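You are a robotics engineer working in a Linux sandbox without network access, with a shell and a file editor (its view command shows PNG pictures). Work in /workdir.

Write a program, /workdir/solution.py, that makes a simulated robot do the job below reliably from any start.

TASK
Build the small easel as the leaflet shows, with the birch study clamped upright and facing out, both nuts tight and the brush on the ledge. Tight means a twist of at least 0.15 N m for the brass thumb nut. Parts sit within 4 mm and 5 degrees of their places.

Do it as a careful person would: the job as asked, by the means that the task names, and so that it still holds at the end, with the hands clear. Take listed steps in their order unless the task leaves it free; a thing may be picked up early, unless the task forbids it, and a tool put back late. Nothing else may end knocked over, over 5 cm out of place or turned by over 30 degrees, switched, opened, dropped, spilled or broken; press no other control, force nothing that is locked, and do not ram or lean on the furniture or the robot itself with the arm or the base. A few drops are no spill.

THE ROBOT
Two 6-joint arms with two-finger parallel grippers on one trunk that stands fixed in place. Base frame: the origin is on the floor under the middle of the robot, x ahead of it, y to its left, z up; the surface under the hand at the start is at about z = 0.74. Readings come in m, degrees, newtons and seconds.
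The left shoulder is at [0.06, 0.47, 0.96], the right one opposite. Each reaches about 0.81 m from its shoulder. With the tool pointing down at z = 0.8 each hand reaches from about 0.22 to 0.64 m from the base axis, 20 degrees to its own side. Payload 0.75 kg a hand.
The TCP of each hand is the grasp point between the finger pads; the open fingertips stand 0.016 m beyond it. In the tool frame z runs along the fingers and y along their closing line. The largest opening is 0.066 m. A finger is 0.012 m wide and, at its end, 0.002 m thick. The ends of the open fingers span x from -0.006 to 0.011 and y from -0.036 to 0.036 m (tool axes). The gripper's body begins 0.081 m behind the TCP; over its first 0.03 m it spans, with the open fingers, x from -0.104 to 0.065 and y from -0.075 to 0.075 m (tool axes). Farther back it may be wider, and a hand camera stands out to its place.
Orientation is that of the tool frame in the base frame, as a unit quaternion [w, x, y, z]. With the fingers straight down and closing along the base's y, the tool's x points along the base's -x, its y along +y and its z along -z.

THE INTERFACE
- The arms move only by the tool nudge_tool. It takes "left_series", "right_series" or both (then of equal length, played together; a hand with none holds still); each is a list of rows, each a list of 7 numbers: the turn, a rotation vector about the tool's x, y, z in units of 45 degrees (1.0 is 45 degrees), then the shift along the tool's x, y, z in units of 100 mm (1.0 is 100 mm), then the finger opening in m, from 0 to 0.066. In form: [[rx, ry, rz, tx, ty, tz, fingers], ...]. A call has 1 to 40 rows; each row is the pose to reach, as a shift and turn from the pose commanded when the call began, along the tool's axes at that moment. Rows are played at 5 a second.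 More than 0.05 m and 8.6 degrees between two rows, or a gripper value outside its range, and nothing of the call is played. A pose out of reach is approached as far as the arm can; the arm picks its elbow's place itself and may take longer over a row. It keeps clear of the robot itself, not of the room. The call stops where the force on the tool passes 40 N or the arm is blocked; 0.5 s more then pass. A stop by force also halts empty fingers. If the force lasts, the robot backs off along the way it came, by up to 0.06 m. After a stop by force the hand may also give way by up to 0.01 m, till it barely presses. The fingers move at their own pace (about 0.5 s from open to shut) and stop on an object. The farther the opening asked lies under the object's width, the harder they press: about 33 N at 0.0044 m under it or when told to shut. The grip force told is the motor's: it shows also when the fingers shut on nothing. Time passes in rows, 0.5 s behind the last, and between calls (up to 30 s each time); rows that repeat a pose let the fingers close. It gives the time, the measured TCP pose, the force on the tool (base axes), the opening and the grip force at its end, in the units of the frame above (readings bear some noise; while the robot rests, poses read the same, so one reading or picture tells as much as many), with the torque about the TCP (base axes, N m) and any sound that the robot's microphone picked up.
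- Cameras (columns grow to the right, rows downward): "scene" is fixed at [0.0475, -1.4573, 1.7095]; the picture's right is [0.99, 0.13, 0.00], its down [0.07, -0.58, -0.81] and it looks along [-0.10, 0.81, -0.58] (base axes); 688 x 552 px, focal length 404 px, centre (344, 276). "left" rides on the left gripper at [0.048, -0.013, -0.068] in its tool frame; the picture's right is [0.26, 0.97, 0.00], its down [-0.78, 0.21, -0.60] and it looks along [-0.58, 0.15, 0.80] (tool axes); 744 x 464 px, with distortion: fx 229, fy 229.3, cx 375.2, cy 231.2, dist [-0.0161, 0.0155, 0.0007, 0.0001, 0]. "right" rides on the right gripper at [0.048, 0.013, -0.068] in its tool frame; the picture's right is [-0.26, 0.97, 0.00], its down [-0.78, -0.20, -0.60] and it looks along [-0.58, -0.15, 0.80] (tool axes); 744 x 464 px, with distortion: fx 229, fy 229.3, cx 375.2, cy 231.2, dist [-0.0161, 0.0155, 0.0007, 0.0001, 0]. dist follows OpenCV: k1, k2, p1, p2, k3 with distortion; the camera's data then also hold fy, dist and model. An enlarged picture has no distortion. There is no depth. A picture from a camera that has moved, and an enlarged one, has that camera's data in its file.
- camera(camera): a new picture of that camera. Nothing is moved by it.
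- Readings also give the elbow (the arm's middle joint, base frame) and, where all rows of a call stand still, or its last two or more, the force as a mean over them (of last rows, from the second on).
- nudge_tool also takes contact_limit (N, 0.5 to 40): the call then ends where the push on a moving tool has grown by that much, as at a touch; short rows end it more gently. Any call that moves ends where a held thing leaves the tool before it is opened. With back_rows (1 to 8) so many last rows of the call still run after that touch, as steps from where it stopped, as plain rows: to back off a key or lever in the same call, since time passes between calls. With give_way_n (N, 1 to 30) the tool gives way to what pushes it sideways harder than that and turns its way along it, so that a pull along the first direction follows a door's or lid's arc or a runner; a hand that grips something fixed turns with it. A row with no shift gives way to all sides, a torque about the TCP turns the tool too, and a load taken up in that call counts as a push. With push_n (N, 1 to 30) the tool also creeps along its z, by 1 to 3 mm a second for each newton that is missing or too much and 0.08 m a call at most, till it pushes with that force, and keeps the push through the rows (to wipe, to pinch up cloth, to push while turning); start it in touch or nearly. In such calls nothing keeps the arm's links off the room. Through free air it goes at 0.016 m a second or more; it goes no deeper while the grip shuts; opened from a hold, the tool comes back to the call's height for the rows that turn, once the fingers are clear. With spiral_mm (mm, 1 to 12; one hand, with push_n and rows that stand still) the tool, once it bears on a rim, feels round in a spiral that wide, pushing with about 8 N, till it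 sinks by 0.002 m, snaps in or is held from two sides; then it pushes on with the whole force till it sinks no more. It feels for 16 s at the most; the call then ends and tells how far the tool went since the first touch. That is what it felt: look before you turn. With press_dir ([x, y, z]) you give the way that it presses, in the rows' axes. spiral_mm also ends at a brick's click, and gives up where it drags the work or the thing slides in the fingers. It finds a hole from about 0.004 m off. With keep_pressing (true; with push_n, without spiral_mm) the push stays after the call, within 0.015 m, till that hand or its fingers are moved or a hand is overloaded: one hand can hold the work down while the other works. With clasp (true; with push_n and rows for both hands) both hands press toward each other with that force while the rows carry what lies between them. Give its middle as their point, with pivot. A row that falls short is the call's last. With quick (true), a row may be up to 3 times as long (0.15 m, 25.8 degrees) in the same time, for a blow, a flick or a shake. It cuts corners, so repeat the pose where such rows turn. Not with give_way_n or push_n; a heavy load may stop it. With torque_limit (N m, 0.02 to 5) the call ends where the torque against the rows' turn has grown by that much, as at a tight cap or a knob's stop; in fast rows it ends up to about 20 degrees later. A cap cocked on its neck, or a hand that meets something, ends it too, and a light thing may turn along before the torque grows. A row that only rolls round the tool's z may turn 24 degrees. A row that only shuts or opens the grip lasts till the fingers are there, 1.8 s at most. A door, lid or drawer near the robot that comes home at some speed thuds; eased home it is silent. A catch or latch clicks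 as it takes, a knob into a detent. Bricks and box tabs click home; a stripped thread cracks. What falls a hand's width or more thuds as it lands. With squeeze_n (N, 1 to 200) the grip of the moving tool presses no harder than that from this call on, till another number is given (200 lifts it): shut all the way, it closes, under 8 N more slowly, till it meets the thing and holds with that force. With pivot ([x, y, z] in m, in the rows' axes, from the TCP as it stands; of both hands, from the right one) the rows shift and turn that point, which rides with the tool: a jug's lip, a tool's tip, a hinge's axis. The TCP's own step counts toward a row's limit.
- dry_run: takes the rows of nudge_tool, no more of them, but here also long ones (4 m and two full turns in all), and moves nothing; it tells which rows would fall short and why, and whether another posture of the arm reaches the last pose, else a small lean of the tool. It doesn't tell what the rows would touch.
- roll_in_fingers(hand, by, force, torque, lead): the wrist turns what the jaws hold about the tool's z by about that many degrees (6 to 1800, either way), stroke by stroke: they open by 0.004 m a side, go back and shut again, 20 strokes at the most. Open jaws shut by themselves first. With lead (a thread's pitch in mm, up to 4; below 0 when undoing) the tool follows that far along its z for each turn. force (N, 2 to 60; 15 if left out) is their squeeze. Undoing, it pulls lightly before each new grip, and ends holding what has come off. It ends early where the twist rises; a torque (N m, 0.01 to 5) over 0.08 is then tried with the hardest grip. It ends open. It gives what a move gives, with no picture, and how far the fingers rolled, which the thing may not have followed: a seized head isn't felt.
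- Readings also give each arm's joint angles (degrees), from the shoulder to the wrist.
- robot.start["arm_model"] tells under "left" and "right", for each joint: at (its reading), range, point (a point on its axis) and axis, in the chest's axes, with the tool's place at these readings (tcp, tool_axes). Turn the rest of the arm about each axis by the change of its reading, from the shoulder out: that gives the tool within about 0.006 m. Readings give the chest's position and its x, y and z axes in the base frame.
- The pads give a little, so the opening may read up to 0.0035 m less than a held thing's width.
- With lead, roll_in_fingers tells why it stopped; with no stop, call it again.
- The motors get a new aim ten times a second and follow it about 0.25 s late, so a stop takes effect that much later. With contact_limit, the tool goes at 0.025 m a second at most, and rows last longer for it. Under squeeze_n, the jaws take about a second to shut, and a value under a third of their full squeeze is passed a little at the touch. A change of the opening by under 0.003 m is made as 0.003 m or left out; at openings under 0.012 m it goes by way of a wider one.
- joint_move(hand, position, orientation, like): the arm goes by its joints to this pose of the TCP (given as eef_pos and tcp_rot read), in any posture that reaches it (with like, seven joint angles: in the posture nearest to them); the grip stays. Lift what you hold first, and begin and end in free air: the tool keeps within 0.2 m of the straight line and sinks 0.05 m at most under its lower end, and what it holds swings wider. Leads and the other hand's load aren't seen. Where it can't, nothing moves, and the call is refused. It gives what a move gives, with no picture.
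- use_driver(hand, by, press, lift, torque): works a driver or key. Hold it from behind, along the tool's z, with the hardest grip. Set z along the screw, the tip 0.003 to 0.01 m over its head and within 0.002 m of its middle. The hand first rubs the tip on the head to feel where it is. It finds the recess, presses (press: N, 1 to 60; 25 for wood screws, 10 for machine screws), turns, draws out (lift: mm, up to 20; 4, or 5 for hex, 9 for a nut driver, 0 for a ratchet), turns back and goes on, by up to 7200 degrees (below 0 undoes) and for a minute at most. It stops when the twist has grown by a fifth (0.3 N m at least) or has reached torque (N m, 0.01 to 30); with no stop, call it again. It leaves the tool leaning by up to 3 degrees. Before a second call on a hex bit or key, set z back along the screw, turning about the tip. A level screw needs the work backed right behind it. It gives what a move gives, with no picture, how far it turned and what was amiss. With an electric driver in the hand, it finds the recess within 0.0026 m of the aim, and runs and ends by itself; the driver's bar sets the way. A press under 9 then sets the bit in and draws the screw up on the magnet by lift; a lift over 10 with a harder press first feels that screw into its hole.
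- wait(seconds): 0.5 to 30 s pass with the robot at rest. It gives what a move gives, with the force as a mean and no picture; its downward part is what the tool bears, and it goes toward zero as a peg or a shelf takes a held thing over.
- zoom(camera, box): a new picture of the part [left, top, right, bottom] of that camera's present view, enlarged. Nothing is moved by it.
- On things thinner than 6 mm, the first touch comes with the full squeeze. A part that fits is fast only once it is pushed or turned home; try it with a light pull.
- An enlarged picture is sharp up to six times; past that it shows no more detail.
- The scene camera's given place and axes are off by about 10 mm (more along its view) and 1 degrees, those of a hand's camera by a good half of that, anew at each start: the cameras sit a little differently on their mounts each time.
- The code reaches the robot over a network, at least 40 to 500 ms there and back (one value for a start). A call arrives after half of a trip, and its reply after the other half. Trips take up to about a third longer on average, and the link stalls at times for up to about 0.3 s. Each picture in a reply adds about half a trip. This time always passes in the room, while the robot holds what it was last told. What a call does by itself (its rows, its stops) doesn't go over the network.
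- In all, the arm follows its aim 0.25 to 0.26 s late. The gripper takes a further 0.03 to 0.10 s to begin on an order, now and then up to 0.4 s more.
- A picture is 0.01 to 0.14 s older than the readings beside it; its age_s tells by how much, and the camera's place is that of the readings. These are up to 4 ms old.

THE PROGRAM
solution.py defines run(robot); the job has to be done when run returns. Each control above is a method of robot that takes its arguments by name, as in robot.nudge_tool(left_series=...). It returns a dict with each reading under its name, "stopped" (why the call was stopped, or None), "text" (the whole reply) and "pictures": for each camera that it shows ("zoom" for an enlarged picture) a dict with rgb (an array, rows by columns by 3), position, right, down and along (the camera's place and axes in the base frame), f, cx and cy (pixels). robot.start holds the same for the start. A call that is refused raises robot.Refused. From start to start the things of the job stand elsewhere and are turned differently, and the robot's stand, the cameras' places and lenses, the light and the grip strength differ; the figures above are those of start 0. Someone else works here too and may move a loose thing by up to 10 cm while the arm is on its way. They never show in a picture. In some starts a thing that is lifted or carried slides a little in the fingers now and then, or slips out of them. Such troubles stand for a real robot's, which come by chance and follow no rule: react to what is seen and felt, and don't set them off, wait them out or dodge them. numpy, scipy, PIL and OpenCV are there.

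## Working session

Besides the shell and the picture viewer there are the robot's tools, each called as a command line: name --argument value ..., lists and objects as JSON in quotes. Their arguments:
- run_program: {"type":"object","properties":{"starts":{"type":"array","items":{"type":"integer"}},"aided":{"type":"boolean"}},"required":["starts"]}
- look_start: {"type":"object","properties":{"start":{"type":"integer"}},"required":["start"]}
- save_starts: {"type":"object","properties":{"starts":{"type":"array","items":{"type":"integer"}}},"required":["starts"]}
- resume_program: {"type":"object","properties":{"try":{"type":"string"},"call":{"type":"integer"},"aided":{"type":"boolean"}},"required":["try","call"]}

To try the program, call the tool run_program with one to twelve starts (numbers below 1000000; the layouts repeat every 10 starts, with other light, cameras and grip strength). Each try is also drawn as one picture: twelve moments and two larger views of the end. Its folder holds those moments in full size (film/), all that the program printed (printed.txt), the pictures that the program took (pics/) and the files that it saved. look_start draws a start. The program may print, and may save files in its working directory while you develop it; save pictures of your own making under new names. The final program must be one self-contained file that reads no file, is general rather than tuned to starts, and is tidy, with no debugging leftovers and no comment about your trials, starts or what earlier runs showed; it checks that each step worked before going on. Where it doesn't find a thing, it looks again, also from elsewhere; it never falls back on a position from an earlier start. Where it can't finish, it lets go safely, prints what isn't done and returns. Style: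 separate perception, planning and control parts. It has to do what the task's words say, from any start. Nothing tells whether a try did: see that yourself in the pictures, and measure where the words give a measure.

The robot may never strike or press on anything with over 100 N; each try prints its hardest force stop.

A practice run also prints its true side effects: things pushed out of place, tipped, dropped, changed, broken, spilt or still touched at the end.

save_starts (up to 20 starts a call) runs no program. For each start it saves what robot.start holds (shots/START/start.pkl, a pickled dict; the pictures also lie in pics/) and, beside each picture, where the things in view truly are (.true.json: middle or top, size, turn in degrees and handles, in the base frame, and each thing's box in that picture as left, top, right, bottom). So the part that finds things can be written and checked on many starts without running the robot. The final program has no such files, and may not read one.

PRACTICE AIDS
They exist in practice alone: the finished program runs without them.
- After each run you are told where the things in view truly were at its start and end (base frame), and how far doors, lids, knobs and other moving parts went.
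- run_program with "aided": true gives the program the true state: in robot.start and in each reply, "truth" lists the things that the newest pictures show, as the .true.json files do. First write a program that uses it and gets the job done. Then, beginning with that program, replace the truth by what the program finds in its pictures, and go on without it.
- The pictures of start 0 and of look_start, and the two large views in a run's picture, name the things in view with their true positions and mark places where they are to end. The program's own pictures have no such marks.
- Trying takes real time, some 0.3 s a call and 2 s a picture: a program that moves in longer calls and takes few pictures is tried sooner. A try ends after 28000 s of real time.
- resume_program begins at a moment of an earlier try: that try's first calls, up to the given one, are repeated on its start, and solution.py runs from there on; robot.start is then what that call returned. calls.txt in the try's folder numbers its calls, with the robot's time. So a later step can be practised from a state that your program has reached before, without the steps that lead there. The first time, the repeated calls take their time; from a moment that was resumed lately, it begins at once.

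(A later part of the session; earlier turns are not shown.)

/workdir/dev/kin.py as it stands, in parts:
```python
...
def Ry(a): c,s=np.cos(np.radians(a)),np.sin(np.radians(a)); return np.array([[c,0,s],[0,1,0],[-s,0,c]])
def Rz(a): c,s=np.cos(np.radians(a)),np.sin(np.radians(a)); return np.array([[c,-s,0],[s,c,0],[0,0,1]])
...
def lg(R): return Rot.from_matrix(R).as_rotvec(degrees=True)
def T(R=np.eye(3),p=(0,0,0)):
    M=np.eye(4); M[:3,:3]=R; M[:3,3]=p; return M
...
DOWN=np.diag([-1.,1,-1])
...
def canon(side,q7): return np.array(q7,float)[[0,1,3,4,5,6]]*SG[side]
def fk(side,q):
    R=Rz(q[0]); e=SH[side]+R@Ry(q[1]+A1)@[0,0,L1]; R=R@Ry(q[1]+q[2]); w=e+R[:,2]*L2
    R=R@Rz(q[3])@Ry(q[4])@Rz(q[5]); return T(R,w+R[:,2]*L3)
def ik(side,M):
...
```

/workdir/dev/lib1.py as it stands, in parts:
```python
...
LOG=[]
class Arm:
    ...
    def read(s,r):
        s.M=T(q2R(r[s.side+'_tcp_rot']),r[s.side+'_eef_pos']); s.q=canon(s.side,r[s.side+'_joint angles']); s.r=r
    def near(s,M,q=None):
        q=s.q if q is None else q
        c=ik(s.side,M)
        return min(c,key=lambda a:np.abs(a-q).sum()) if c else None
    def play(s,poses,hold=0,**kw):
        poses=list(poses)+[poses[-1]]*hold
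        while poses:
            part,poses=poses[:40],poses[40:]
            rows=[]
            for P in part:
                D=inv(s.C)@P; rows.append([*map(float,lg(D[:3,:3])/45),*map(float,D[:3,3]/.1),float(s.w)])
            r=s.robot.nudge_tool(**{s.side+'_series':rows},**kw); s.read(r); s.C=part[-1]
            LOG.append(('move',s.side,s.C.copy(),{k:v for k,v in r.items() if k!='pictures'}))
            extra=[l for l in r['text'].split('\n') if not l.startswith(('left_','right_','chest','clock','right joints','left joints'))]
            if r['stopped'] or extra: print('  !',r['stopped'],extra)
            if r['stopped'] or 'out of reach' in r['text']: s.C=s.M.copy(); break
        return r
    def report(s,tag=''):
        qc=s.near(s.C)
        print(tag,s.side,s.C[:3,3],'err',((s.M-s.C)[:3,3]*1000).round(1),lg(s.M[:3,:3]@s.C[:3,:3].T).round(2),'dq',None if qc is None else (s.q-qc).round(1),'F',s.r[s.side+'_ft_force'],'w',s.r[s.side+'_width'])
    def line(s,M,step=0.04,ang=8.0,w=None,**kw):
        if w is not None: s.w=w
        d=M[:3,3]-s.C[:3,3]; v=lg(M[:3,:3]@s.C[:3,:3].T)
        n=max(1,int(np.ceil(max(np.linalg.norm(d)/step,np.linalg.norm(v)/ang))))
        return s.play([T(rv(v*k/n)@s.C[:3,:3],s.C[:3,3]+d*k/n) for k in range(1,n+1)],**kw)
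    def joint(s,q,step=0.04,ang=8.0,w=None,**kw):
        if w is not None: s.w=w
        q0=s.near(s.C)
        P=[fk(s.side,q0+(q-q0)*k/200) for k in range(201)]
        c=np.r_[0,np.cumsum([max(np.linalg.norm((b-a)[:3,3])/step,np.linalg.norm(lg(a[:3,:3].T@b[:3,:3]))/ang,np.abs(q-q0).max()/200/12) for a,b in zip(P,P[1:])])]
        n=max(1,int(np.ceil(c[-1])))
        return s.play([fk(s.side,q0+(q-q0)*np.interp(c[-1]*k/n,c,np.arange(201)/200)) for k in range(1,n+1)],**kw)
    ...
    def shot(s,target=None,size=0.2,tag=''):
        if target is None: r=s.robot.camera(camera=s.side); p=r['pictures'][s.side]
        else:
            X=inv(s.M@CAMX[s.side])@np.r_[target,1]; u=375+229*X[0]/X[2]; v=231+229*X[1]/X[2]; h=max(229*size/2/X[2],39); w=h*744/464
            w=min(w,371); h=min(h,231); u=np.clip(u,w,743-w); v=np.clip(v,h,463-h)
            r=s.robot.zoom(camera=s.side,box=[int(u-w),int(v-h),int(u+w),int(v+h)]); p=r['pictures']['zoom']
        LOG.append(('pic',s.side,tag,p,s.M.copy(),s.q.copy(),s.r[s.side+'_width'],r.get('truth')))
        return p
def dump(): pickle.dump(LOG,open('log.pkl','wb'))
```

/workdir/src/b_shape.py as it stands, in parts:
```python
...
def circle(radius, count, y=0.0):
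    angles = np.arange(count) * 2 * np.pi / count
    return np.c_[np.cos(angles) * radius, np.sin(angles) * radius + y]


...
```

```bash
cd /workdir && cat dev/parts_p.py dev/ba.py dev/p.json dev/t2.py
```

```text
# parametric parts (mm) for offline measuring
P0=dict(fx=92.5,fy0=95,fy1=116,fz=28,fr=2.0, sx=-25,sz=41.5,tilt=15,bw=17,bl=95,bh=40,bxo=0,hx=8.6,hy=9.6,gap=70,cx0=66,cx1=86,cz0=4,cz1=22,cr=1.0,
  ul=205,uc0=4,ut0=2,uc1=5,ut1=2.5,sr=2.8,ml=250,mc0=4,mt0=2,mc1=6,mt1=3,
  lx0=-41,lx1=17,lt=12,lh=21,lr0=-37.5,lr1=-24.5,lr2=-21,lh2=18,lhx=9,lhy=10,
  kx0=-34,kx1=22,kt=17,kl=8,kf=5,kb=5,khx=9,khy=10,
  rhx=9.5,rhy=10.5,rr=4,
  nr=12.0,nt=11.3,nh=3,nz=4,nhub=7,
  tx0=-1,tx1=8.5,ty=1,bx0=-24,bx1=17.5,by0=1.5,by1=16,
  bd=175,bwid=370)
def make(p):
    class Q: pass
    q=Q(); q.__dict__.update(p); S={}
    E=shift(q.sx/1000,0,q.sz/1000)@ry(q.tilt)
    s=Shape('wood')
    for y in ((q.fy0,q.fy1),(-q.fy1,-q.fy0)): s.box(span(q.fx),y,(0,q.fz),radius=q.fr)
    s.box(span(q.bw,q.bxo),span(q.bl),(-q.bh,0),frame=E).box((q.cx0,q.cx1),span(q.fy0+1),(q.cz0,q.cz1),radius=q.cr)
    for y in (-q.gap,0,q.gap): s.rim(rectangle(0,y,q.hx,q.hy),0,1,E)
    S['base']=s.done()
    def post(l,c0,t0,c1,t1): return Shape('wood').loft([(0,*span(8-t0),*span(9-t0)),(c0,-8,8,-9,9),(l-c1,-8,8,-9,9),(l,*span(8-t1),*span(9-t1))])
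    S['upright']=post(q.ul,q.uc0,q.ut0,q.uc1,q.ut1).rod([(q.ul,q.sr),(230,q.sr)]).rim(circle(2.2,8),231,1,hole=False,slack=.3).done()
    S['mast']=post(q.ml,q.mc0,q.mt0,q.mc1,q.mt1).done()
    s=Shape('wood').box((q.lx0,q.lx1),span(105),(0,q.lt)).box((q.lx0,q.lr0),span(105),(q.lt-2,q.lh)).box((q.lr1,q.lr2),span(105),(q.lt-2,q.lh2))
    for y in (-q.gap,0,q.gap):
        s.rim(rectangle(0,y,q.lhx,q.lhy),q.lt,1).rim(rectangle(0,y,q.lhx,q.lhy),0,-1)
    S['ledge']=s.done()
    s=Shape('wood').box((q.kx0,q.kx1),span(25),(0,25-q.kl)).box((q.kx0,q.kx0+q.kf),span(25),(-q.kl,2)).box((q.kx1-q.kb,q.kx1),span(25),(-q.kl,2))
    S['clamp']=s.rim(rectangle(0,0,q.khx,q.khy),25-q.kl,1).done()
    s=Shape('wood').box(span(15),span(90),(0,14))
    for z,up in ((14,1),(0,-1)):
        s.rim(rectangle(0,0,q.rhx,q.rhy),z,up).rim(circle(q.rr,16,q.gap),z,up).rim(circle(q.rr,16,-q.gap),z,up)
    S['rail']=s.done()
    s=Shape('brass').rod([(q.nz+.7,q.nr),(15.3,q.nr)],slack=.3).rod([(0,q.nhub),(q.nz+1,q.nhub)])
    s.rim(circle(q.nr,32),15.4,1,hole=False,slack=.3).rim(circle(q.nr,32),q.nz+.6,-1,hole=False,slack=.3).rim(circle(q.nh,12),16,1).rim(circle(q.nhub,20),0,-1,hole=False).rim(circle(q.nh,12),0,-1)
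    S['nut']=s.done()
    S['board']=Shape('board',4).box(span(q.bd),span(q.bwid),(-11,0)).done()
    S['study']=Shape('any').box(span(6),span(90),(0,125)).done()
    for n,sg in (('finger+',1),('finger-',-1)):
        S[n]=Shape('finger',1).loft([(-30,q.bx0,q.bx1,*sorted((sg*q.by0,sg*q.by1))),(16,q.tx0,q.tx1,*sorted((0,sg*q.ty)))],radius=0.0).done()
    return S
def overlay(pic,items,name=None,scale=1):
    im=np.clip(pic.rgb,0,255).astype(np.uint8)
    if scale!=1: im=cv2.resize(im,None,fx=scale,fy=scale,interpolation=cv2.INTER_CUBIC)
    for o,ag in items:
        for k,u in enumerate(o.pixels):
            c=(0,0,255) if ag is None else ((0,200,0) if ag[k]>.3 else (255,0,0))
            cv2.circle(im,tuple(int(v) for v in np.rint(((u+.5)*scale-.5)*8)),8,c,-1,cv2.LINE_AA,3)
    if name: cv2.putText(im,name,(5,18),0,.6,(255,0,255),2)
    return im
def sheet(ims,fn,n=3,scale=1):
    while len(ims)%n: ims=ims+[ims[0]*0]
    h=max(i.shape[0] for i in ims); w=max(i.shape[1] for i in ims)
    ims=[np.pad(i,((0,h-i.shape[0]),(0,w-i.shape[1]),(0,0))) for i in ims]
    W=np.vstack([np.hstack(ims[k:k+n]) for k in range(0,len(ims),n)])
    cv2.imwrite(fn,cv2.resize(W,None,fx=scale,fy=scale,interpolation=cv2.INTER_AREA)[...,::-1])
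def campose(p): 
    u,_,v=np.linalg.svd(np.c_[p['right'],p['down'],p['along']]); return pose(u@v,p['position'])
import pickle,time,json,sys
for f in ('src/a_geometry.py','src/b_shape.py','src/c_edges.py','dev/parts_p.py'): exec(open(f).read())
np.set_printoptions(precision=2,suppress=True,linewidth=160)
def adjust(p,obs,free,tols=(8,6,4,3,2,1.5,1,1,1),sig=3.0):
    """obs: list of [pic, [(name, offset)], place]"""
    for tol in tols:
        S=make(p); D={}
        for k in free:
            for eps in (1e-3,-1e-3):
                S2=make({**p,k:p[k]+eps})
                if all(len(S2[n].point)==len(S[n].point) for n in S): break
            D[k]=(S2,eps)
        n=len(free); H=np.eye(n+6*len(obs))*1e-3; H[:n,:n]=np.eye(n)/sig**2; g=np.zeros(len(H)); qs=[]
        for j,o in enumerate(obs):
            pic,parts,place=o[:3]; H[n+6*j:n+6*j+6,n+6*j:n+6*j+6]+=np.linalg.inv(spread(20,5))
            for name,off,*pc in parts:
                if pc: pic=pc[0]
                X=place@off; occ=[s for nm,of,*pc2 in parts if of is not off and (not pc or pc2[0] is pic) for s in S[nm].solids_at(place@of)]
                ol=Outline(pic,S[name],X,occ).search(int(3+2*tol)); d,a=ol.match(np.zeros(6),tol); w=ol.weights(a); qs.append(a.mean())
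                J=np.zeros((len(ol),len(H))); J[:,n+6*j:n+6*j+6]=ol.jacobian@adjoint(inv(off))
                for i,k in enumerate(free):
                    S2,eps=D[k]; u=pic.project(apply(X,S2[name].contour(inv(X)[:3,3])[0][ol.index]))
                    J[:,i]=np.clip(((u-ol.pixels)*ol.normal).sum(1)/eps,-30,30)
                H+=(J.T*w)@J; g+=(J.T*w)@d
        x=np.linalg.solve(H,g)
        for i,k in enumerate(free): p[k]+=x[i]
        for j,o in enumerate(obs): o[2]=o[2]@from_twist(x[n+6*j:n+6*j+6])
    sd=np.sqrt(np.diag(np.linalg.inv(H)))
    print('  '.join(f'{k}={p[k]:.2f}({sd[i]:.2f})' for i,k in enumerate(free))); print('q',np.array(qs))
def show(p,obs,fn,n=3,scale=.8):
    S=make(p); ims=[]
    for pic,parts,place,*_ in obs:
        it=[]
        for name,off in parts:
            ol=Outline(pic,S[name],place@off,spacing=6).search(5); it.append((ol,ol.match(np.zeros(6),1)[1]))
        ims.append(overlay(pic,it))
    sheet(ims,fn,n,scale)
def start(p,e,name,W,cov=None,mm=8,deg=2.5):
    pic=Picture(e[3],(-.1,0)); X=inv(campose(e[3]))@W; A=adjoint(inv(X))
    f=fit_shape(pic,make(p)[name],X,A@spread(mm,deg)@A.T+(0 if cov is None else cov))
    return [pic,[(name,np.eye(4))],X if f is None else f.place]
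def pics(run,tag): return [e for e in pickle.load(open(f'runs/{run}/log.pkl','rb')) if e[0]=='pic' and e[2] in tag]
import os
p=dict(P0); 
if os.path.exists('dev/p.json'): p.update(json.load(open('dev/p.json')))
def save(): json.dump(p,open('dev/p.json','w'))
{"fx": 92.5, "fy0": 95.5282062805328, "fy1": 119.38553369186108, "fz": 26.29752455522261, "fr": 1.4792226726784201, "sx": -25.4191597354664, "sz": 39.94469664091109, "tilt": 10.846358134715954, "bw": 17.085563791988736, "bl": 95.16011341595987, "bh": 35.234746684445774, "bxo": 0, "hx": 8.35684079839991, "hy": 9.432480824022067, "gap": 70.02016982292302, "cx0": 60.91690232147531, "cx1": 85.04979753272167, "cz0": 3.627599942855365, "cz1": 22.251939623504544, "cr": 1.0, "ul": 205, "uc0": 4, "ut0": 2, "uc1": 5, "ut1": 2.5, "sr": 2.8, "ml": 250, "mc0": 4, "mt0": 2, "mc1": 6, "mt1": 3, "lx0": -42.71401363241033, "lx1": 15.080329280997766, "lt": 13.474125236029085, "lh": 20.465081844303246, "lr0": -39.525929575117665, "lr1": -24.838117752003406, "lr2": -21.87094620765274, "lh2": 20.366205738649803, "lhx": 8.752474318878724, "lhy": 9.823025247309168, "kx0": -29.195536001827673, "kx1": 26.96090278030753, "kt": 17, "kl": 6.3990603797529815, "kf": 5, "kb": 5, "khx": 7.32869858898843, "khy": 9.581925304399757, "rhx": 9.5, "rhy": 10.5, "rr": 4, "nr": 12.0, "nt": 11.3, "nh": 3, "nz": 4, "nhub": 7, "tx0": -1, "tx1": 8.5, "ty": 1, "bx0": -24, "bx1": 17.5, "by0": 1.5, "by1": 16, "bd": 175, "bwid": 370}exec(open('dev/ba.py').read())
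p.update(fy1=117,bh=36,cx0=68,cz0=6)
obs=[start(p,e,'base',shift(.457,-.12,.751)) for e in pics('005_start5',['base'])]
adjust(p,obs,'fy0 fy1 fz fr sx sz tilt bw bl bh hx hy gap cx0 cx1 cz0 cz1'.split())
show(p,obs[1::2],'pics/m.png',3,.6)
B=shift(.459,-.116,0)@rz(3)@shift(-.44,.12,0)
o2=[start(p,e,'ledge',B@shift(.405,-.334,.751)@rz(91)@shift(.012,0,0)) for e in pics('005_start5',['ledge'])]
adjust(p,o2,'lx0 lx1 lt lh lh2 lr0 lr1 lr2 lhx lhy gap'.split())
o3=[start(p,e,'clamp',B@shift(.339,-.421,.759)@rz(103)@shift(.006,0,0)) for e in pics('005_start5',['clamp'])]
adjust(p,o3,'kx0 kx1 kl khx khy'.split())
show(p,o2[1::2]+o3[1::2],'pics/m2.png',3,.6)
save()
```

View /workdir/start0/pics/000_scene.png

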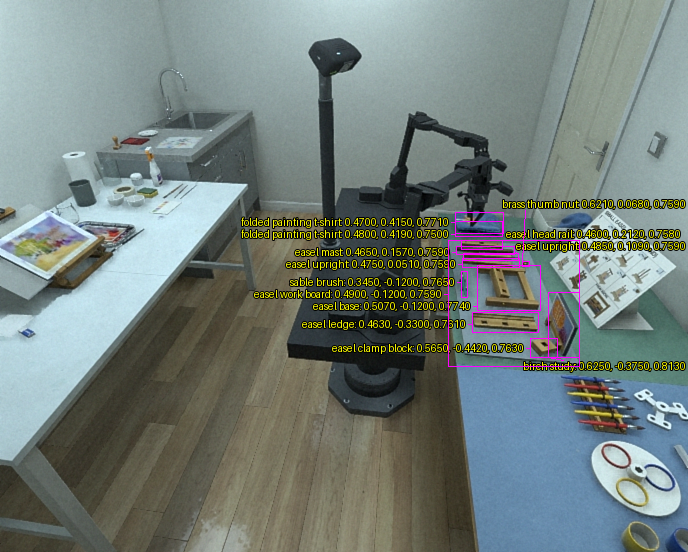

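```bash
cd /workdir && ls pics && ls runs/005_start5/pics | head -50 && ls runs/006_start5/pics | head -50 && ls shots/0 shots/0/pics && cat shots/0/pics/*scene.true.json | head -c 3500
```

```text
lay0.png
lay1.png
leaf.png
m.png
m2.png
m3.png
000_left.json
000_left.png
000_right.json
000_right.png
000_scene.json
000_scene.png
003_right.json
003_right.png
004_zoom.json
004_zoom.png
007_right.json
007_right.png
008_zoom.json
008_zoom.png
010_right.json
010_right.png
011_zoom.json
011_zoom.png
014_right.json
014_right.png
015_zoom.json
015_zoom.png
017_right.json
017_right.png
018_zoom.json
018_zoom.png
020_right.json
020_right.png
021_zoom.json
021_zoom.png
024_right.json
024_right.png
025_zoom.json
025_zoom.png
027_right.json
027_right.png
028_zoom.json
028_zoom.png
031_right.json
031_right.png
032_zoom.json
032_zoom.png
034_right.json
034_right.png
035_zoom.json
035_zoom.png
038_right.json
038_right.png
039_zoom.json
039_zoom.png
000_left.json
000_left.png
000_right.json
000_right.png
000_scene.json
000_scene.png
003_left.json
003_left.png
004_zoom.json
004_zoom.png
007_left.json
007_left.png
008_zoom.json
008_zoom.png
010_left.json
010_left.png
011_zoom.json
011_zoom.png
014_left.json
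014_left.png
015_zoom.json
015_zoom.png
018_left.json
018_left.png
019_zoom.json
019_zoom.png
021_left.json
021_left.png
022_zoom.json
022_zoom.png
025_left.json
025_left.png
026_zoom.json
026_zoom.png
028_left.json
028_left.png
029_zoom.json
029_zoom.png
032_left.json
032_left.png
033_zoom.json
033_zoom.png
035_left.json
035_left.png
036_zoom.json
036_zoom.png
040_right.json
040_right.png
041_zoom.json
041_zoom.png
shots/0:
pics
start.pkl

shots/0/pics:
000_left.json
000_left.png
000_left.true.json
000_right.json
000_right.png
000_right.true.json
000_scene.json
000_scene.png
000_scene.true.json
{"time_s": 0.0, "things": [{"name": "easel upright", "centre": [0.475, 0.051, 0.759], "size": [0.018, 0.016, 0.231], "yaw": -92.0, "tilt": 90, "foot_top_z": [0.751, 0.767], "box": [462, 258, 519, 267]}, {"name": "easel upright", "centre": [0.485, 0.109, 0.759], "size": [0.018, 0.016, 0.231], "yaw": -88.0, "tilt": 90, "foot_top_z": [0.751, 0.767], "box": [463, 253, 518, 260]}, {"name": "easel mast", "centre": [0.465, 0.157, 0.759], "size": [0.018, 0.016, 0.25], "yaw": -89.0, "tilt": 90, "foot_top_z": [0.751, 0.767], "box": [456, 246, 514, 254]}, {"name": "easel ledge", "centre": [0.463, -0.33, 0.761], "size": [0.21, 0.058, 0.021], "yaw": -179.0, "tilt": 0, "foot_top_z": [0.751, 0.772], "box": [472, 312, 538, 332]}, {"name": "birch study", "centre": [0.625, -0.375, 0.813], "size": [0.18, 0.012, 0.125], "yaw": -90.0, "tilt": 0, "foot_top_z": [0.751, 0.876], "box": [548, 292, 579, 357]}, {"name": "easel clamp block", "centre": [0.565, -0.442, 0.763], "size": [0.05, 0.056, 0.025], "yaw": 113.0, "tilt": 0, "foot_top_z": [0.751, 0.776], "box": [530, 338, 557, 357]}, {"name": "easel head rail", "centre": [0.46, 0.212, 0.758], "size": [0.18, 0.03, 0.014], "yaw": -1.0, "tilt": 0, "foot_top_z":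 [0.751, 0.765], "box": [461, 240, 502, 249]}, {"name": "sable brush", "centre": [0.345, -0.12, 0.765], "size": [0.011, 0.011, 0.17], "yaw": -112.0, "tilt": 90, "foot_top_z": [0.76, 0.771], "box": [461, 271, 467, 297]}, {"name": "brass thumb nut", "centre": [0.629, 0.217, 0.759], "size": [0.025, 0.025, 0.016], "yaw": -128.0, "tilt": 0, "foot_top_z": [0.751, 0.767]}, {"name": "brass thumb nut", "centre": [0.621, 0.068, 0.759], "size": [0.025, 0.025, 0.016], "yaw": -179.0, "tilt": 0, "foot_top_z": [0.751, 0.767], "box": [522, 261, 529, 266]}, {"name": "easel base", "centre": [0.507, -0.12, 0.774], "size": [0.238, 0.185, 0.046], "yaw": -90.0, "tilt": 0, "foot_top_z": [0.751, 0.797], "box": [477, 265, 540, 310]}, {"name": "easel work board", "centre": [0.49, -0.12, 0.759], "size": [0.74, 0.35, 0.039], "yaw": -90.0, "tilt": 0, "foot_top_z": [0.74, 0.779], "box": [448, 240, 579, 366]}, {"name": "folded painting t-shirt", "centre": [0.47, 0.415, 0.771], "size": [0.189, 0.229, 0.021], "yaw": -89.0, "tilt": 0, "foot_top_z": [0.761, 0.782], "box": [455, 212, 503, 233]}, {"name": "folded painting t-shirt", "centre": [0.48, 0.419, 0.75], "size": [0.189, 0.229, 0.021], "yaw": -91.0, "tilt": 0, "foot_top_z": [0.738, 0.762], "box": [455, 221, 502, 236]}]}
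```

View /workdir/pics/leaf.png

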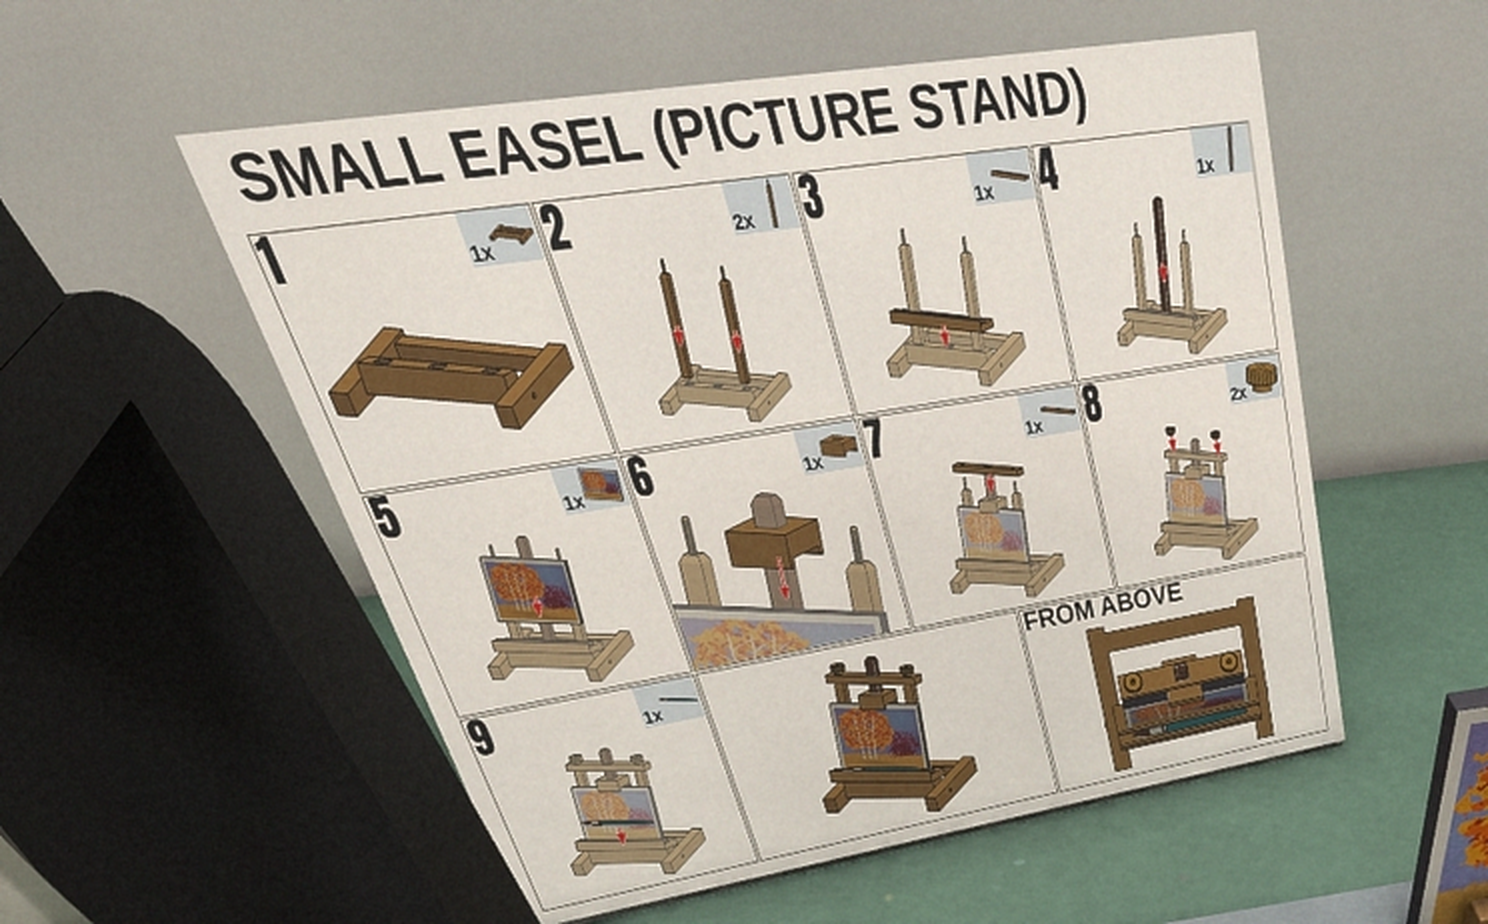

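View /workdir/pics/m2.png

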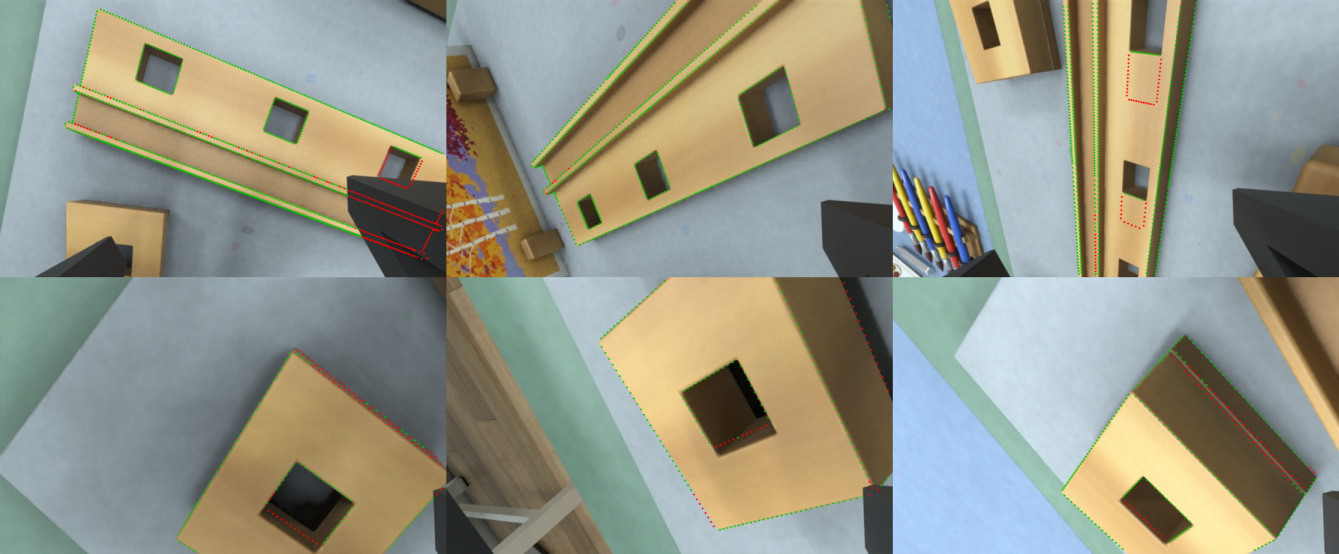

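View /workdir/pics/m.png

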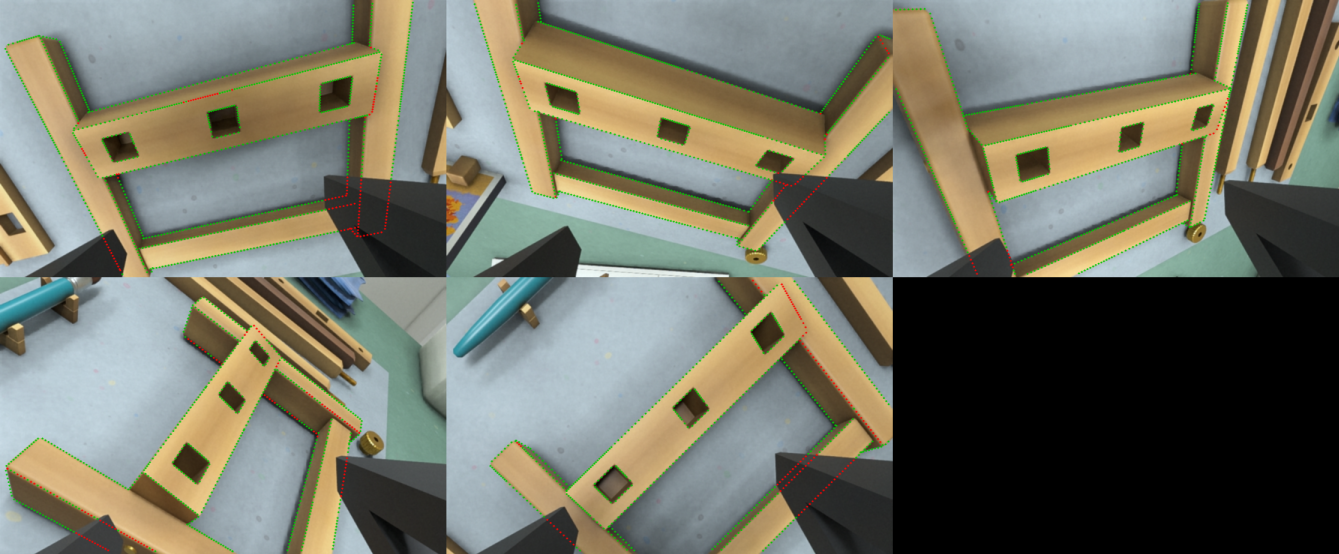

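```bash
cd /workdir && cat > dev/t3.py <<'EOF'
exec(open('dev/kin.py').read())
import pickle
def jac(side,q):
    M=fk(side,q); J=np.zeros((6,6))
    for i in range(6):
        d=np.zeros(6); d[i]=1e-3; N=fk(side,q+d)
        J[:,i]=np.r_[(N-M)[:3,3],np.radians(lg(N[:3,:3]@M[:3,:3].T))]/np.radians(1e-3)
    return J
rows=[]
for run in ('005_start5','006_start5','007_start5'):
    prev={}
    for e in pickle.load(open(f'runs/{run}/log.pkl','rb')):
        if e[0]!='move': continue
        _,side,C,r=e
        q=canon(side,r[side+'_joint angles']); c=ik(side,C)
        if not c or 'out of reach' in r['text'] or r['stopped']: continue
        qc=min(c,key=lambda a:abs(a-q).sum())
        tau=jac(side,q).T@np.r_[r[side+'_ft_force'],r[side+'_wrist_torque']]
        d=q-prev.get(side,q); prev[side]=q
        rows.append(np.r_[qc-q,tau,d,q])
A=np.array(rows); print(A.shape)
import matplotlib; matplotlib.use('Agg'); import matplotlib.pyplot as plt
f,ax=plt.subplots(2,3,figsize=(14,8))
for i,a in enumerate(ax.flat): a.scatter(A[:,i],A[:,6+i],c=np.sign(A[:,12+i]),cmap='coolwarm'); a.grid(); a.set_title(str(i))
plt.savefig('pics/m.png',dpi=80)
EOF
python3 dev/t3.py; cat runs/005_start5/printed.txt | head -30
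```

```text
(60, 24)
 left [0.3  0.35 1.03] err [ 0.1 -1.4  1.1] [0.   0.11 0.11] dq [-0.2  0.3 -0.5 -0.1  0.3 -0.2] F [2.0, -1.2, 0.9] w 0.066
base right [ 0.4469 -0.1288  0.9261] err [-3.6 -0.6  0.3] [-0.43  0.43 -0.09] dq [ 0.2 -0.1  0.3 -0.   0.4  0.3] F [-3.9, -2.9, -0.4] w 0.066
base right [ 0.3849 -0.1131  0.9155] err [ 0.9  1.2 -6.4] [-0.52  0.64 -0.34] dq [-0.1  1.3 -0.9  0.4  0.4 -0.2] F [2.7, 4.1, -0.7] w 0.066
base right [ 0.4192 -0.219   0.9117] err [ 0.6  0.5 -4.3] [-0.21  0.72  0.25] dq [-0.   1.  -0.6 -0.1  0.6 -0. ] F [4.0, 1.7, -1.4] w 0.066
base right [ 0.4564 -0.2699  0.8495] err [-1.7  3.4  1.8] [ 0.12 -0.47  0.44] dq [ 0.5 -0.2  0.1  0.2  0.  -0.4] F [-2.5, -0.1, 1.1] w 0.066
base right [ 0.4875 -0.1836  0.9031] err [-1.6  1.3  0.3] [ 0.8   0.44 -0.03] dq [-0.1 -0.   0.4  0.9 -0.1 -0.4] F [-4.5, -0.9, -0.5] w 0.066
socket right [ 0.4419 -0.2422  0.8493] err [ 0.4  3.6 -4. ] [-0.03  0.97  0.32] dq [ 0.4  1.3 -1.1 -0.   0.7  0.5] F [4.5, 1.1, -1.3] w 0.066
ledge right [ 0.4162 -0.3862  0.8753] err [ 1.8  5.5 -2.7] [0.97 0.07 0.14] dq [ 0.3  0.9 -0.4  1.2 -0.1 -0.6] F [3.3, -0.3, -0.6] w 0.066
ledge right [ 0.3236 -0.287   0.8456] err [ 2.  -0.4  0.4] [ 0.07 -0.11 -0.66] dq [-0.4  0.4 -0.5  0.1  0.3  0. ] F [1.7, 2.5, -2.8] w 0.066
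ledge right [ 0.3971 -0.2587  0.8621] err [-0.5 -0.   1.8] [-0.07 -0.31  0.32] dq [ 0.2 -0.2  0.2 -0.3  0.  -0.1] F [-2.7, -2.1, -0.1] w 0.066
clamp right [ 0.3599 -0.4282  0.8559] err [ 1.1  3.1 -1.7] [0.36 0.5  0.18] dq [ 0.3  0.9 -0.7  0.6  0.3 -0.4] F [3.2, 0.7, -1.1] w 0.066
clamp right [ 0.4014 -0.4254  0.836 ] err [-1.1  3.5  0.7] [ 1.02 -0.19  0.43] dq [ 0.3 -0.2  0.3  0.7 -0.3 -0.7] F [-4.9, -1.1, 1.7] w 0.066
clamp right [ 0.3519 -0.3625  0.8381] err [ 1.1  1.8 -2.1] [-0.14  0.25 -0.66] dq [-0.1  1.  -1.   0.5  0.4  0.1] F [2.8, 1.2, -1.6] w 0.066
study right [ 0.4767 -0.3635  0.9553] err [-0.5  1.8 -2.9] [ 0.16  0.71 -0.27] dq [ 0.2  0.6 -0.4  0.7  0.5 -0.1] F [3.7, 1.6, -0.4] w 0.066
brush right [ 0.3162 -0.1861  0.8714] err [3.3 0.8 4.9] [ 0.14 -1.14  0.32] dq [ 0.1 -0.4 -0.6 -0.7  0.   0.1] F [0.7, -0.8, 0.6] w 0.066
leaflet right [ 0.6398 -0.1436  1.0121] err [-4.1  0.7 -3.5] [0.36 1.1  0.11] dq [ 0.  -0.2  0.6  1.2  0.3 -0.3] F [-6.7, -3.3, -1.1] w 0.066Traceback (most recent call last):
  File "/workdir/dev/t3.py", line 22, in <module>
    import matplotlib; matplotlib.use('Agg'); import matplotlib.pyplot as plt
    ^^^^^^^^^^^^^^^^^
ModuleNotFoundError: No module named 'matplotlib'
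```

```bash
cd /workdir && cat > dev/plot.py <<'EOF'
import cv2, numpy as np
COL=[(200,0,0),(0,0,220),(0,150,0),(0,140,255),(160,0,160),(0,0,0),(150,150,0)]
def plot(panels,fn,n=3,w=440,h=300):
    """panels: list of (title,[(x,y,line?)...])"""
    ims=[]
    for title,series in panels:
        im=np.full((h,w,3),255,np.uint8); X=np.concatenate([s[0] for s in series]); Y=np.concatenate([s[1] for s in series])
        x0,x1,y0,y1=X.min(),X.max()+1e-9,Y.min(),Y.max()+1e-9
        P=lambda x,y:(int(50+(x-x0)/(x1-x0)*(w-60)),int(h-25-(y-y0)/(y1-y0)*(h-45)))
        for v in np.linspace(0,1,5):
            x=x0+v*(x1-x0); y=y0+v*(y1-y0)
            cv2.line(im,P(x,y0),P(x,y1),(225,)*3); cv2.line(im,P(x0,y),P(x1,y),(225,)*3)
            cv2.putText(im,f'{x:.3g}',(P(x,y0)[0]-20,h-8),0,.4,(0,0,0)); cv2.putText(im,f'{y:.3g}',(2,P(x0,y)[1]+4),0,.4,(0,0,0))
        for k,s in enumerate(series):
            pts=[P(x,y) for x,y in zip(s[0],s[1])]
            for a in pts: cv2.circle(im,a,2,COL[k%7],-1)
            if len(s)>2: cv2.polylines(im,[np.array(pts)],False,COL[k%7],1,cv2.LINE_AA)
        cv2.putText(im,title,(60,14),0,.5,(0,0,0)); ims.append(im)
    while len(ims)%n: ims.append(ims[0]*0+255)
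    cv2.imwrite(fn,np.vstack([np.hstack(ims[k:k+n]) for k in range(0,len(ims),n)]))
EOF
cat > dev/e4.py <<'EOF'
def run(robot):
    R=Arm(robot,'right'); L=Arm(robot,'left')
    L.line(T(DOWN,[.3,.35,1.03]))
    for P in (T(DOWN,[.42,-.25,.98]),T(Ry(-45)@DOWN,[.62,-.2,.93])):
        q0=R.near(P); R.joint(q0)
        amp=np.array([1,2,2,2,1.5,2.])
        for s in list(np.arange(0,1.01,.125))+list(np.arange(.875,-1.01,-.125))+list(np.arange(-.875,.51,.125)):
            R.play([fk('right',q0+amp*s)])
        r=robot.wait(seconds=3); LOG.append(('move','right',R.C.copy(),{k:v for k,v in r.items() if k!='pictures'}))
    # base test
    R.line(T(DOWN,[.42,-.227,.9])); R.line(T(DOWN,[.39,-.227,.85])); R.shot(tag='a'); R.line(T(DOWN,[.39,-.227,.775])); R.shot(tag='a')
    R.line(R.C,w=0.0,hold=3); R.report('grip'); 
    R.line(T(DOWN,[.39,-.227,.78]),hold=3); R.report('lift')
    R.line(T(DOWN,[.36,-.24,.778]),step=.01,hold=3); R.report('drag'); R.shot(tag='a')
    R.line(T(Rz(-20)@DOWN,[.36,-.22,.778]),step=.01,ang=3,hold=3); R.report('turn'); R.shot(tag='a')
    R.line(R.C,w=.066,hold=3); R.line(R.C@T(p=[0,0,-.08])); R.shot(tag='a')
    dump()
EOF
cat dev/kin.py dev/lib1.py dev/e4.py > solution.py
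```

```text
(no output)
```

run_program --starts '[5]' --aided true

```text
start 5: the program ran to its end; ended at 87 s after 93 calls; force stops 0; side effects: none; picture: runs/008_start5/film.png
truly, at the start (base frame, m): easel upright middle [0.425, 0.051, 0.759], turned -92.0 degrees; easel upright middle [0.435, 0.109, 0.759], turned -88.0 degrees; easel mast middle [0.415, 0.157, 0.759], turned -89.0 degrees; easel ledge middle [0.405, -0.334, 0.761], turned 1.0 degrees; birch study middle [0.575, -0.375, 0.813], turned -90.0 degrees; easel clamp block middle [0.339, -0.421, 0.763], turned 13.0 degrees; easel head rail middle [0.476, 0.202, 0.758], turned 178.0 degrees; sable brush middle [0.295, -0.12, 0.765], turned -104.0 degrees; brass thumb nut middle [0.582, 0.014, 0.759], turned 165.0 degrees; brass thumb nut middle [0.325, 0.214, 0.759], turned 86.0 degrees; easel base middle [0.457, -0.12, 0.774], turned -90.0 degrees; easel work board middle [0.44, -0.12, 0.759], turned -90.0 degrees; folded painting t-shirt middle [0.42, 0.415, 0.771], turned -89.0 degrees; folded painting t-shirt middle [0.43, 0.419, 0.75], turned -91.0 degrees
truly, at the end (base frame, m): easel upright middle [0.425, 0.051, 0.759], turned -92.0 degrees; easel upright middle [0.435, 0.109, 0.759], turned -88.0 degrees; easel mast middle [0.415, 0.157, 0.759], turned -89.0 degrees; easel ledge middle [0.405, -0.334, 0.761], turned 1.0 degrees; birch study middle [0.575, -0.375, 0.813], turned -90.0 degrees; easel clamp block middle [0.339, -0.421, 0.763], turned 13.0 degrees; easel head rail middle [0.476, 0.202, 0.758], turned 178.0 degrees; sable brush middle [0.295, -0.12, 0.765], turned -100.0 degrees; brass thumb nut middle [0.582, 0.014, 0.759], turned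 165.0 degrees; brass thumb nut middle [0.325, 0.214, 0.759], turned 86.0 degrees; easel base middle [0.441, -0.128, 0.774], turned -101.0 degrees; easel work board middle [0.44, -0.12, 0.759], turned -90.0 degrees; folded painting t-shirt middle [0.42, 0.415, 0.771], turned -89.0 degrees; folded painting t-shirt middle [0.43, 0.419, 0.75], turned -91.0 degrees; blue ringed brush middle [0.62, -0.562, 0.761], turned -90.0 degrees
grip right [ 0.39  -0.227  0.775] err [3.6 1.7 4.9] [ 0.34 -0.46 -0.11] dq [-0.2 -0.3 -0.6  0.1  0.4 -0.2] F [0.7, -1.1, 5.4] w 0.0243
lift right [ 0.39  -0.227  0.78 ] err [2.3 1.1 0.2] [ 0.23 -0.11 -0.34] dq [-0.2  0.3 -0.6  0.3  0.1 -0.1] F [2.0, -0.5, -2.5] w 0.0241
drag right [ 0.36  -0.24   0.778] err [7.5 1.2 2.2] [ 0.57 -0.46 -1.15] dq [-0.7  0.4 -1.1  0.4  0.1  0.1] F [6.4, 3.4, 0.3] w 0.0238
turn right [ 0.36  -0.22   0.778] err [-3.1 -0.2  1.7] [ 0.11 -0.02  1.36] dq [ 0.2 -0.5  0.5  0.1 -0.1 -1.3] F [-2.3, -2.0, 0.9] w 0.0245
```

```bash
cd /workdir && cat > dev/t3.py <<'EOF'
exec(open('dev/kin.py').read()); exec(open('dev/plot.py').read())
import pickle
def jac(side,q):
    M=fk(side,q); J=np.zeros((6,6))
    for i in range(6):
        d=np.zeros(6); d[i]=1e-3; N=fk(side,q+d)
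        J[:,i]=np.r_[(N-M)[:3,3],np.radians(lg(N[:3,:3]@M[:3,:3].T))]/np.radians(1e-3)
    return J
rows=[]
for e in pickle.load(open(f'runs/008_start5/log.pkl','rb')):
    if e[0]!='move' or e[1]!='right': continue
    _,side,C,r=e
    q=canon(side,r[side+'_joint angles']); c=ik(side,C)
    qc=min(c,key=lambda a:abs(a-q).sum())
    tau=jac(side,q).T@np.r_[r[side+'_ft_force'],r[side+'_wrist_torque']]
    rows.append(np.r_[qc,q,tau,r['clock']])
A=np.array(rows); print(A.shape); print(r.keys()); print(r['right_eef_pos'],r['right_tcp_rot'])
P=[]
for a in (A[:39],A[39:78]):
    P+=[(f'q{i} vs cmd',[(a[:,i]-a[0,i],a[:,6+i]-a[0,i],1)]) for i in range(6)]
for i in range(6):
    P.append((f'tau{i} vs err',[(a[:,i]-a[:,6+i],a[:,12+i],1) for a in (A[:39],A[39:78])]))
plot(P,'pics/m.png',6,300,280); print(np.diff(A[:10,-1]))
EOF
python3 dev/t3.py
```

```text
(87, 19)
dict_keys(['stopped', 'text', 'clock', 'left_eef_pos', 'left_tcp_rot', 'left_ft_force', 'left_wrist_torque', 'left_width', 'left_finger_force', 'left_joint angles', 'left_elbow', 'right_eef_pos', 'right_tcp_rot', 'right_ft_force', 'right_wrist_torque', 'right_width', 'right_finger_force', 'right_joint angles', 'right_elbow', "right joints allow a turn about the tool's z of", 'chest position', 'chest axes', 'truth'])
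[0.3561, -0.22, 0.8505] [-0.007, 0.17, 0.985, -0.006]
[0.8 0.9 0.8 0.8 0.8 0.8 0.8 0.8 0.8]
```

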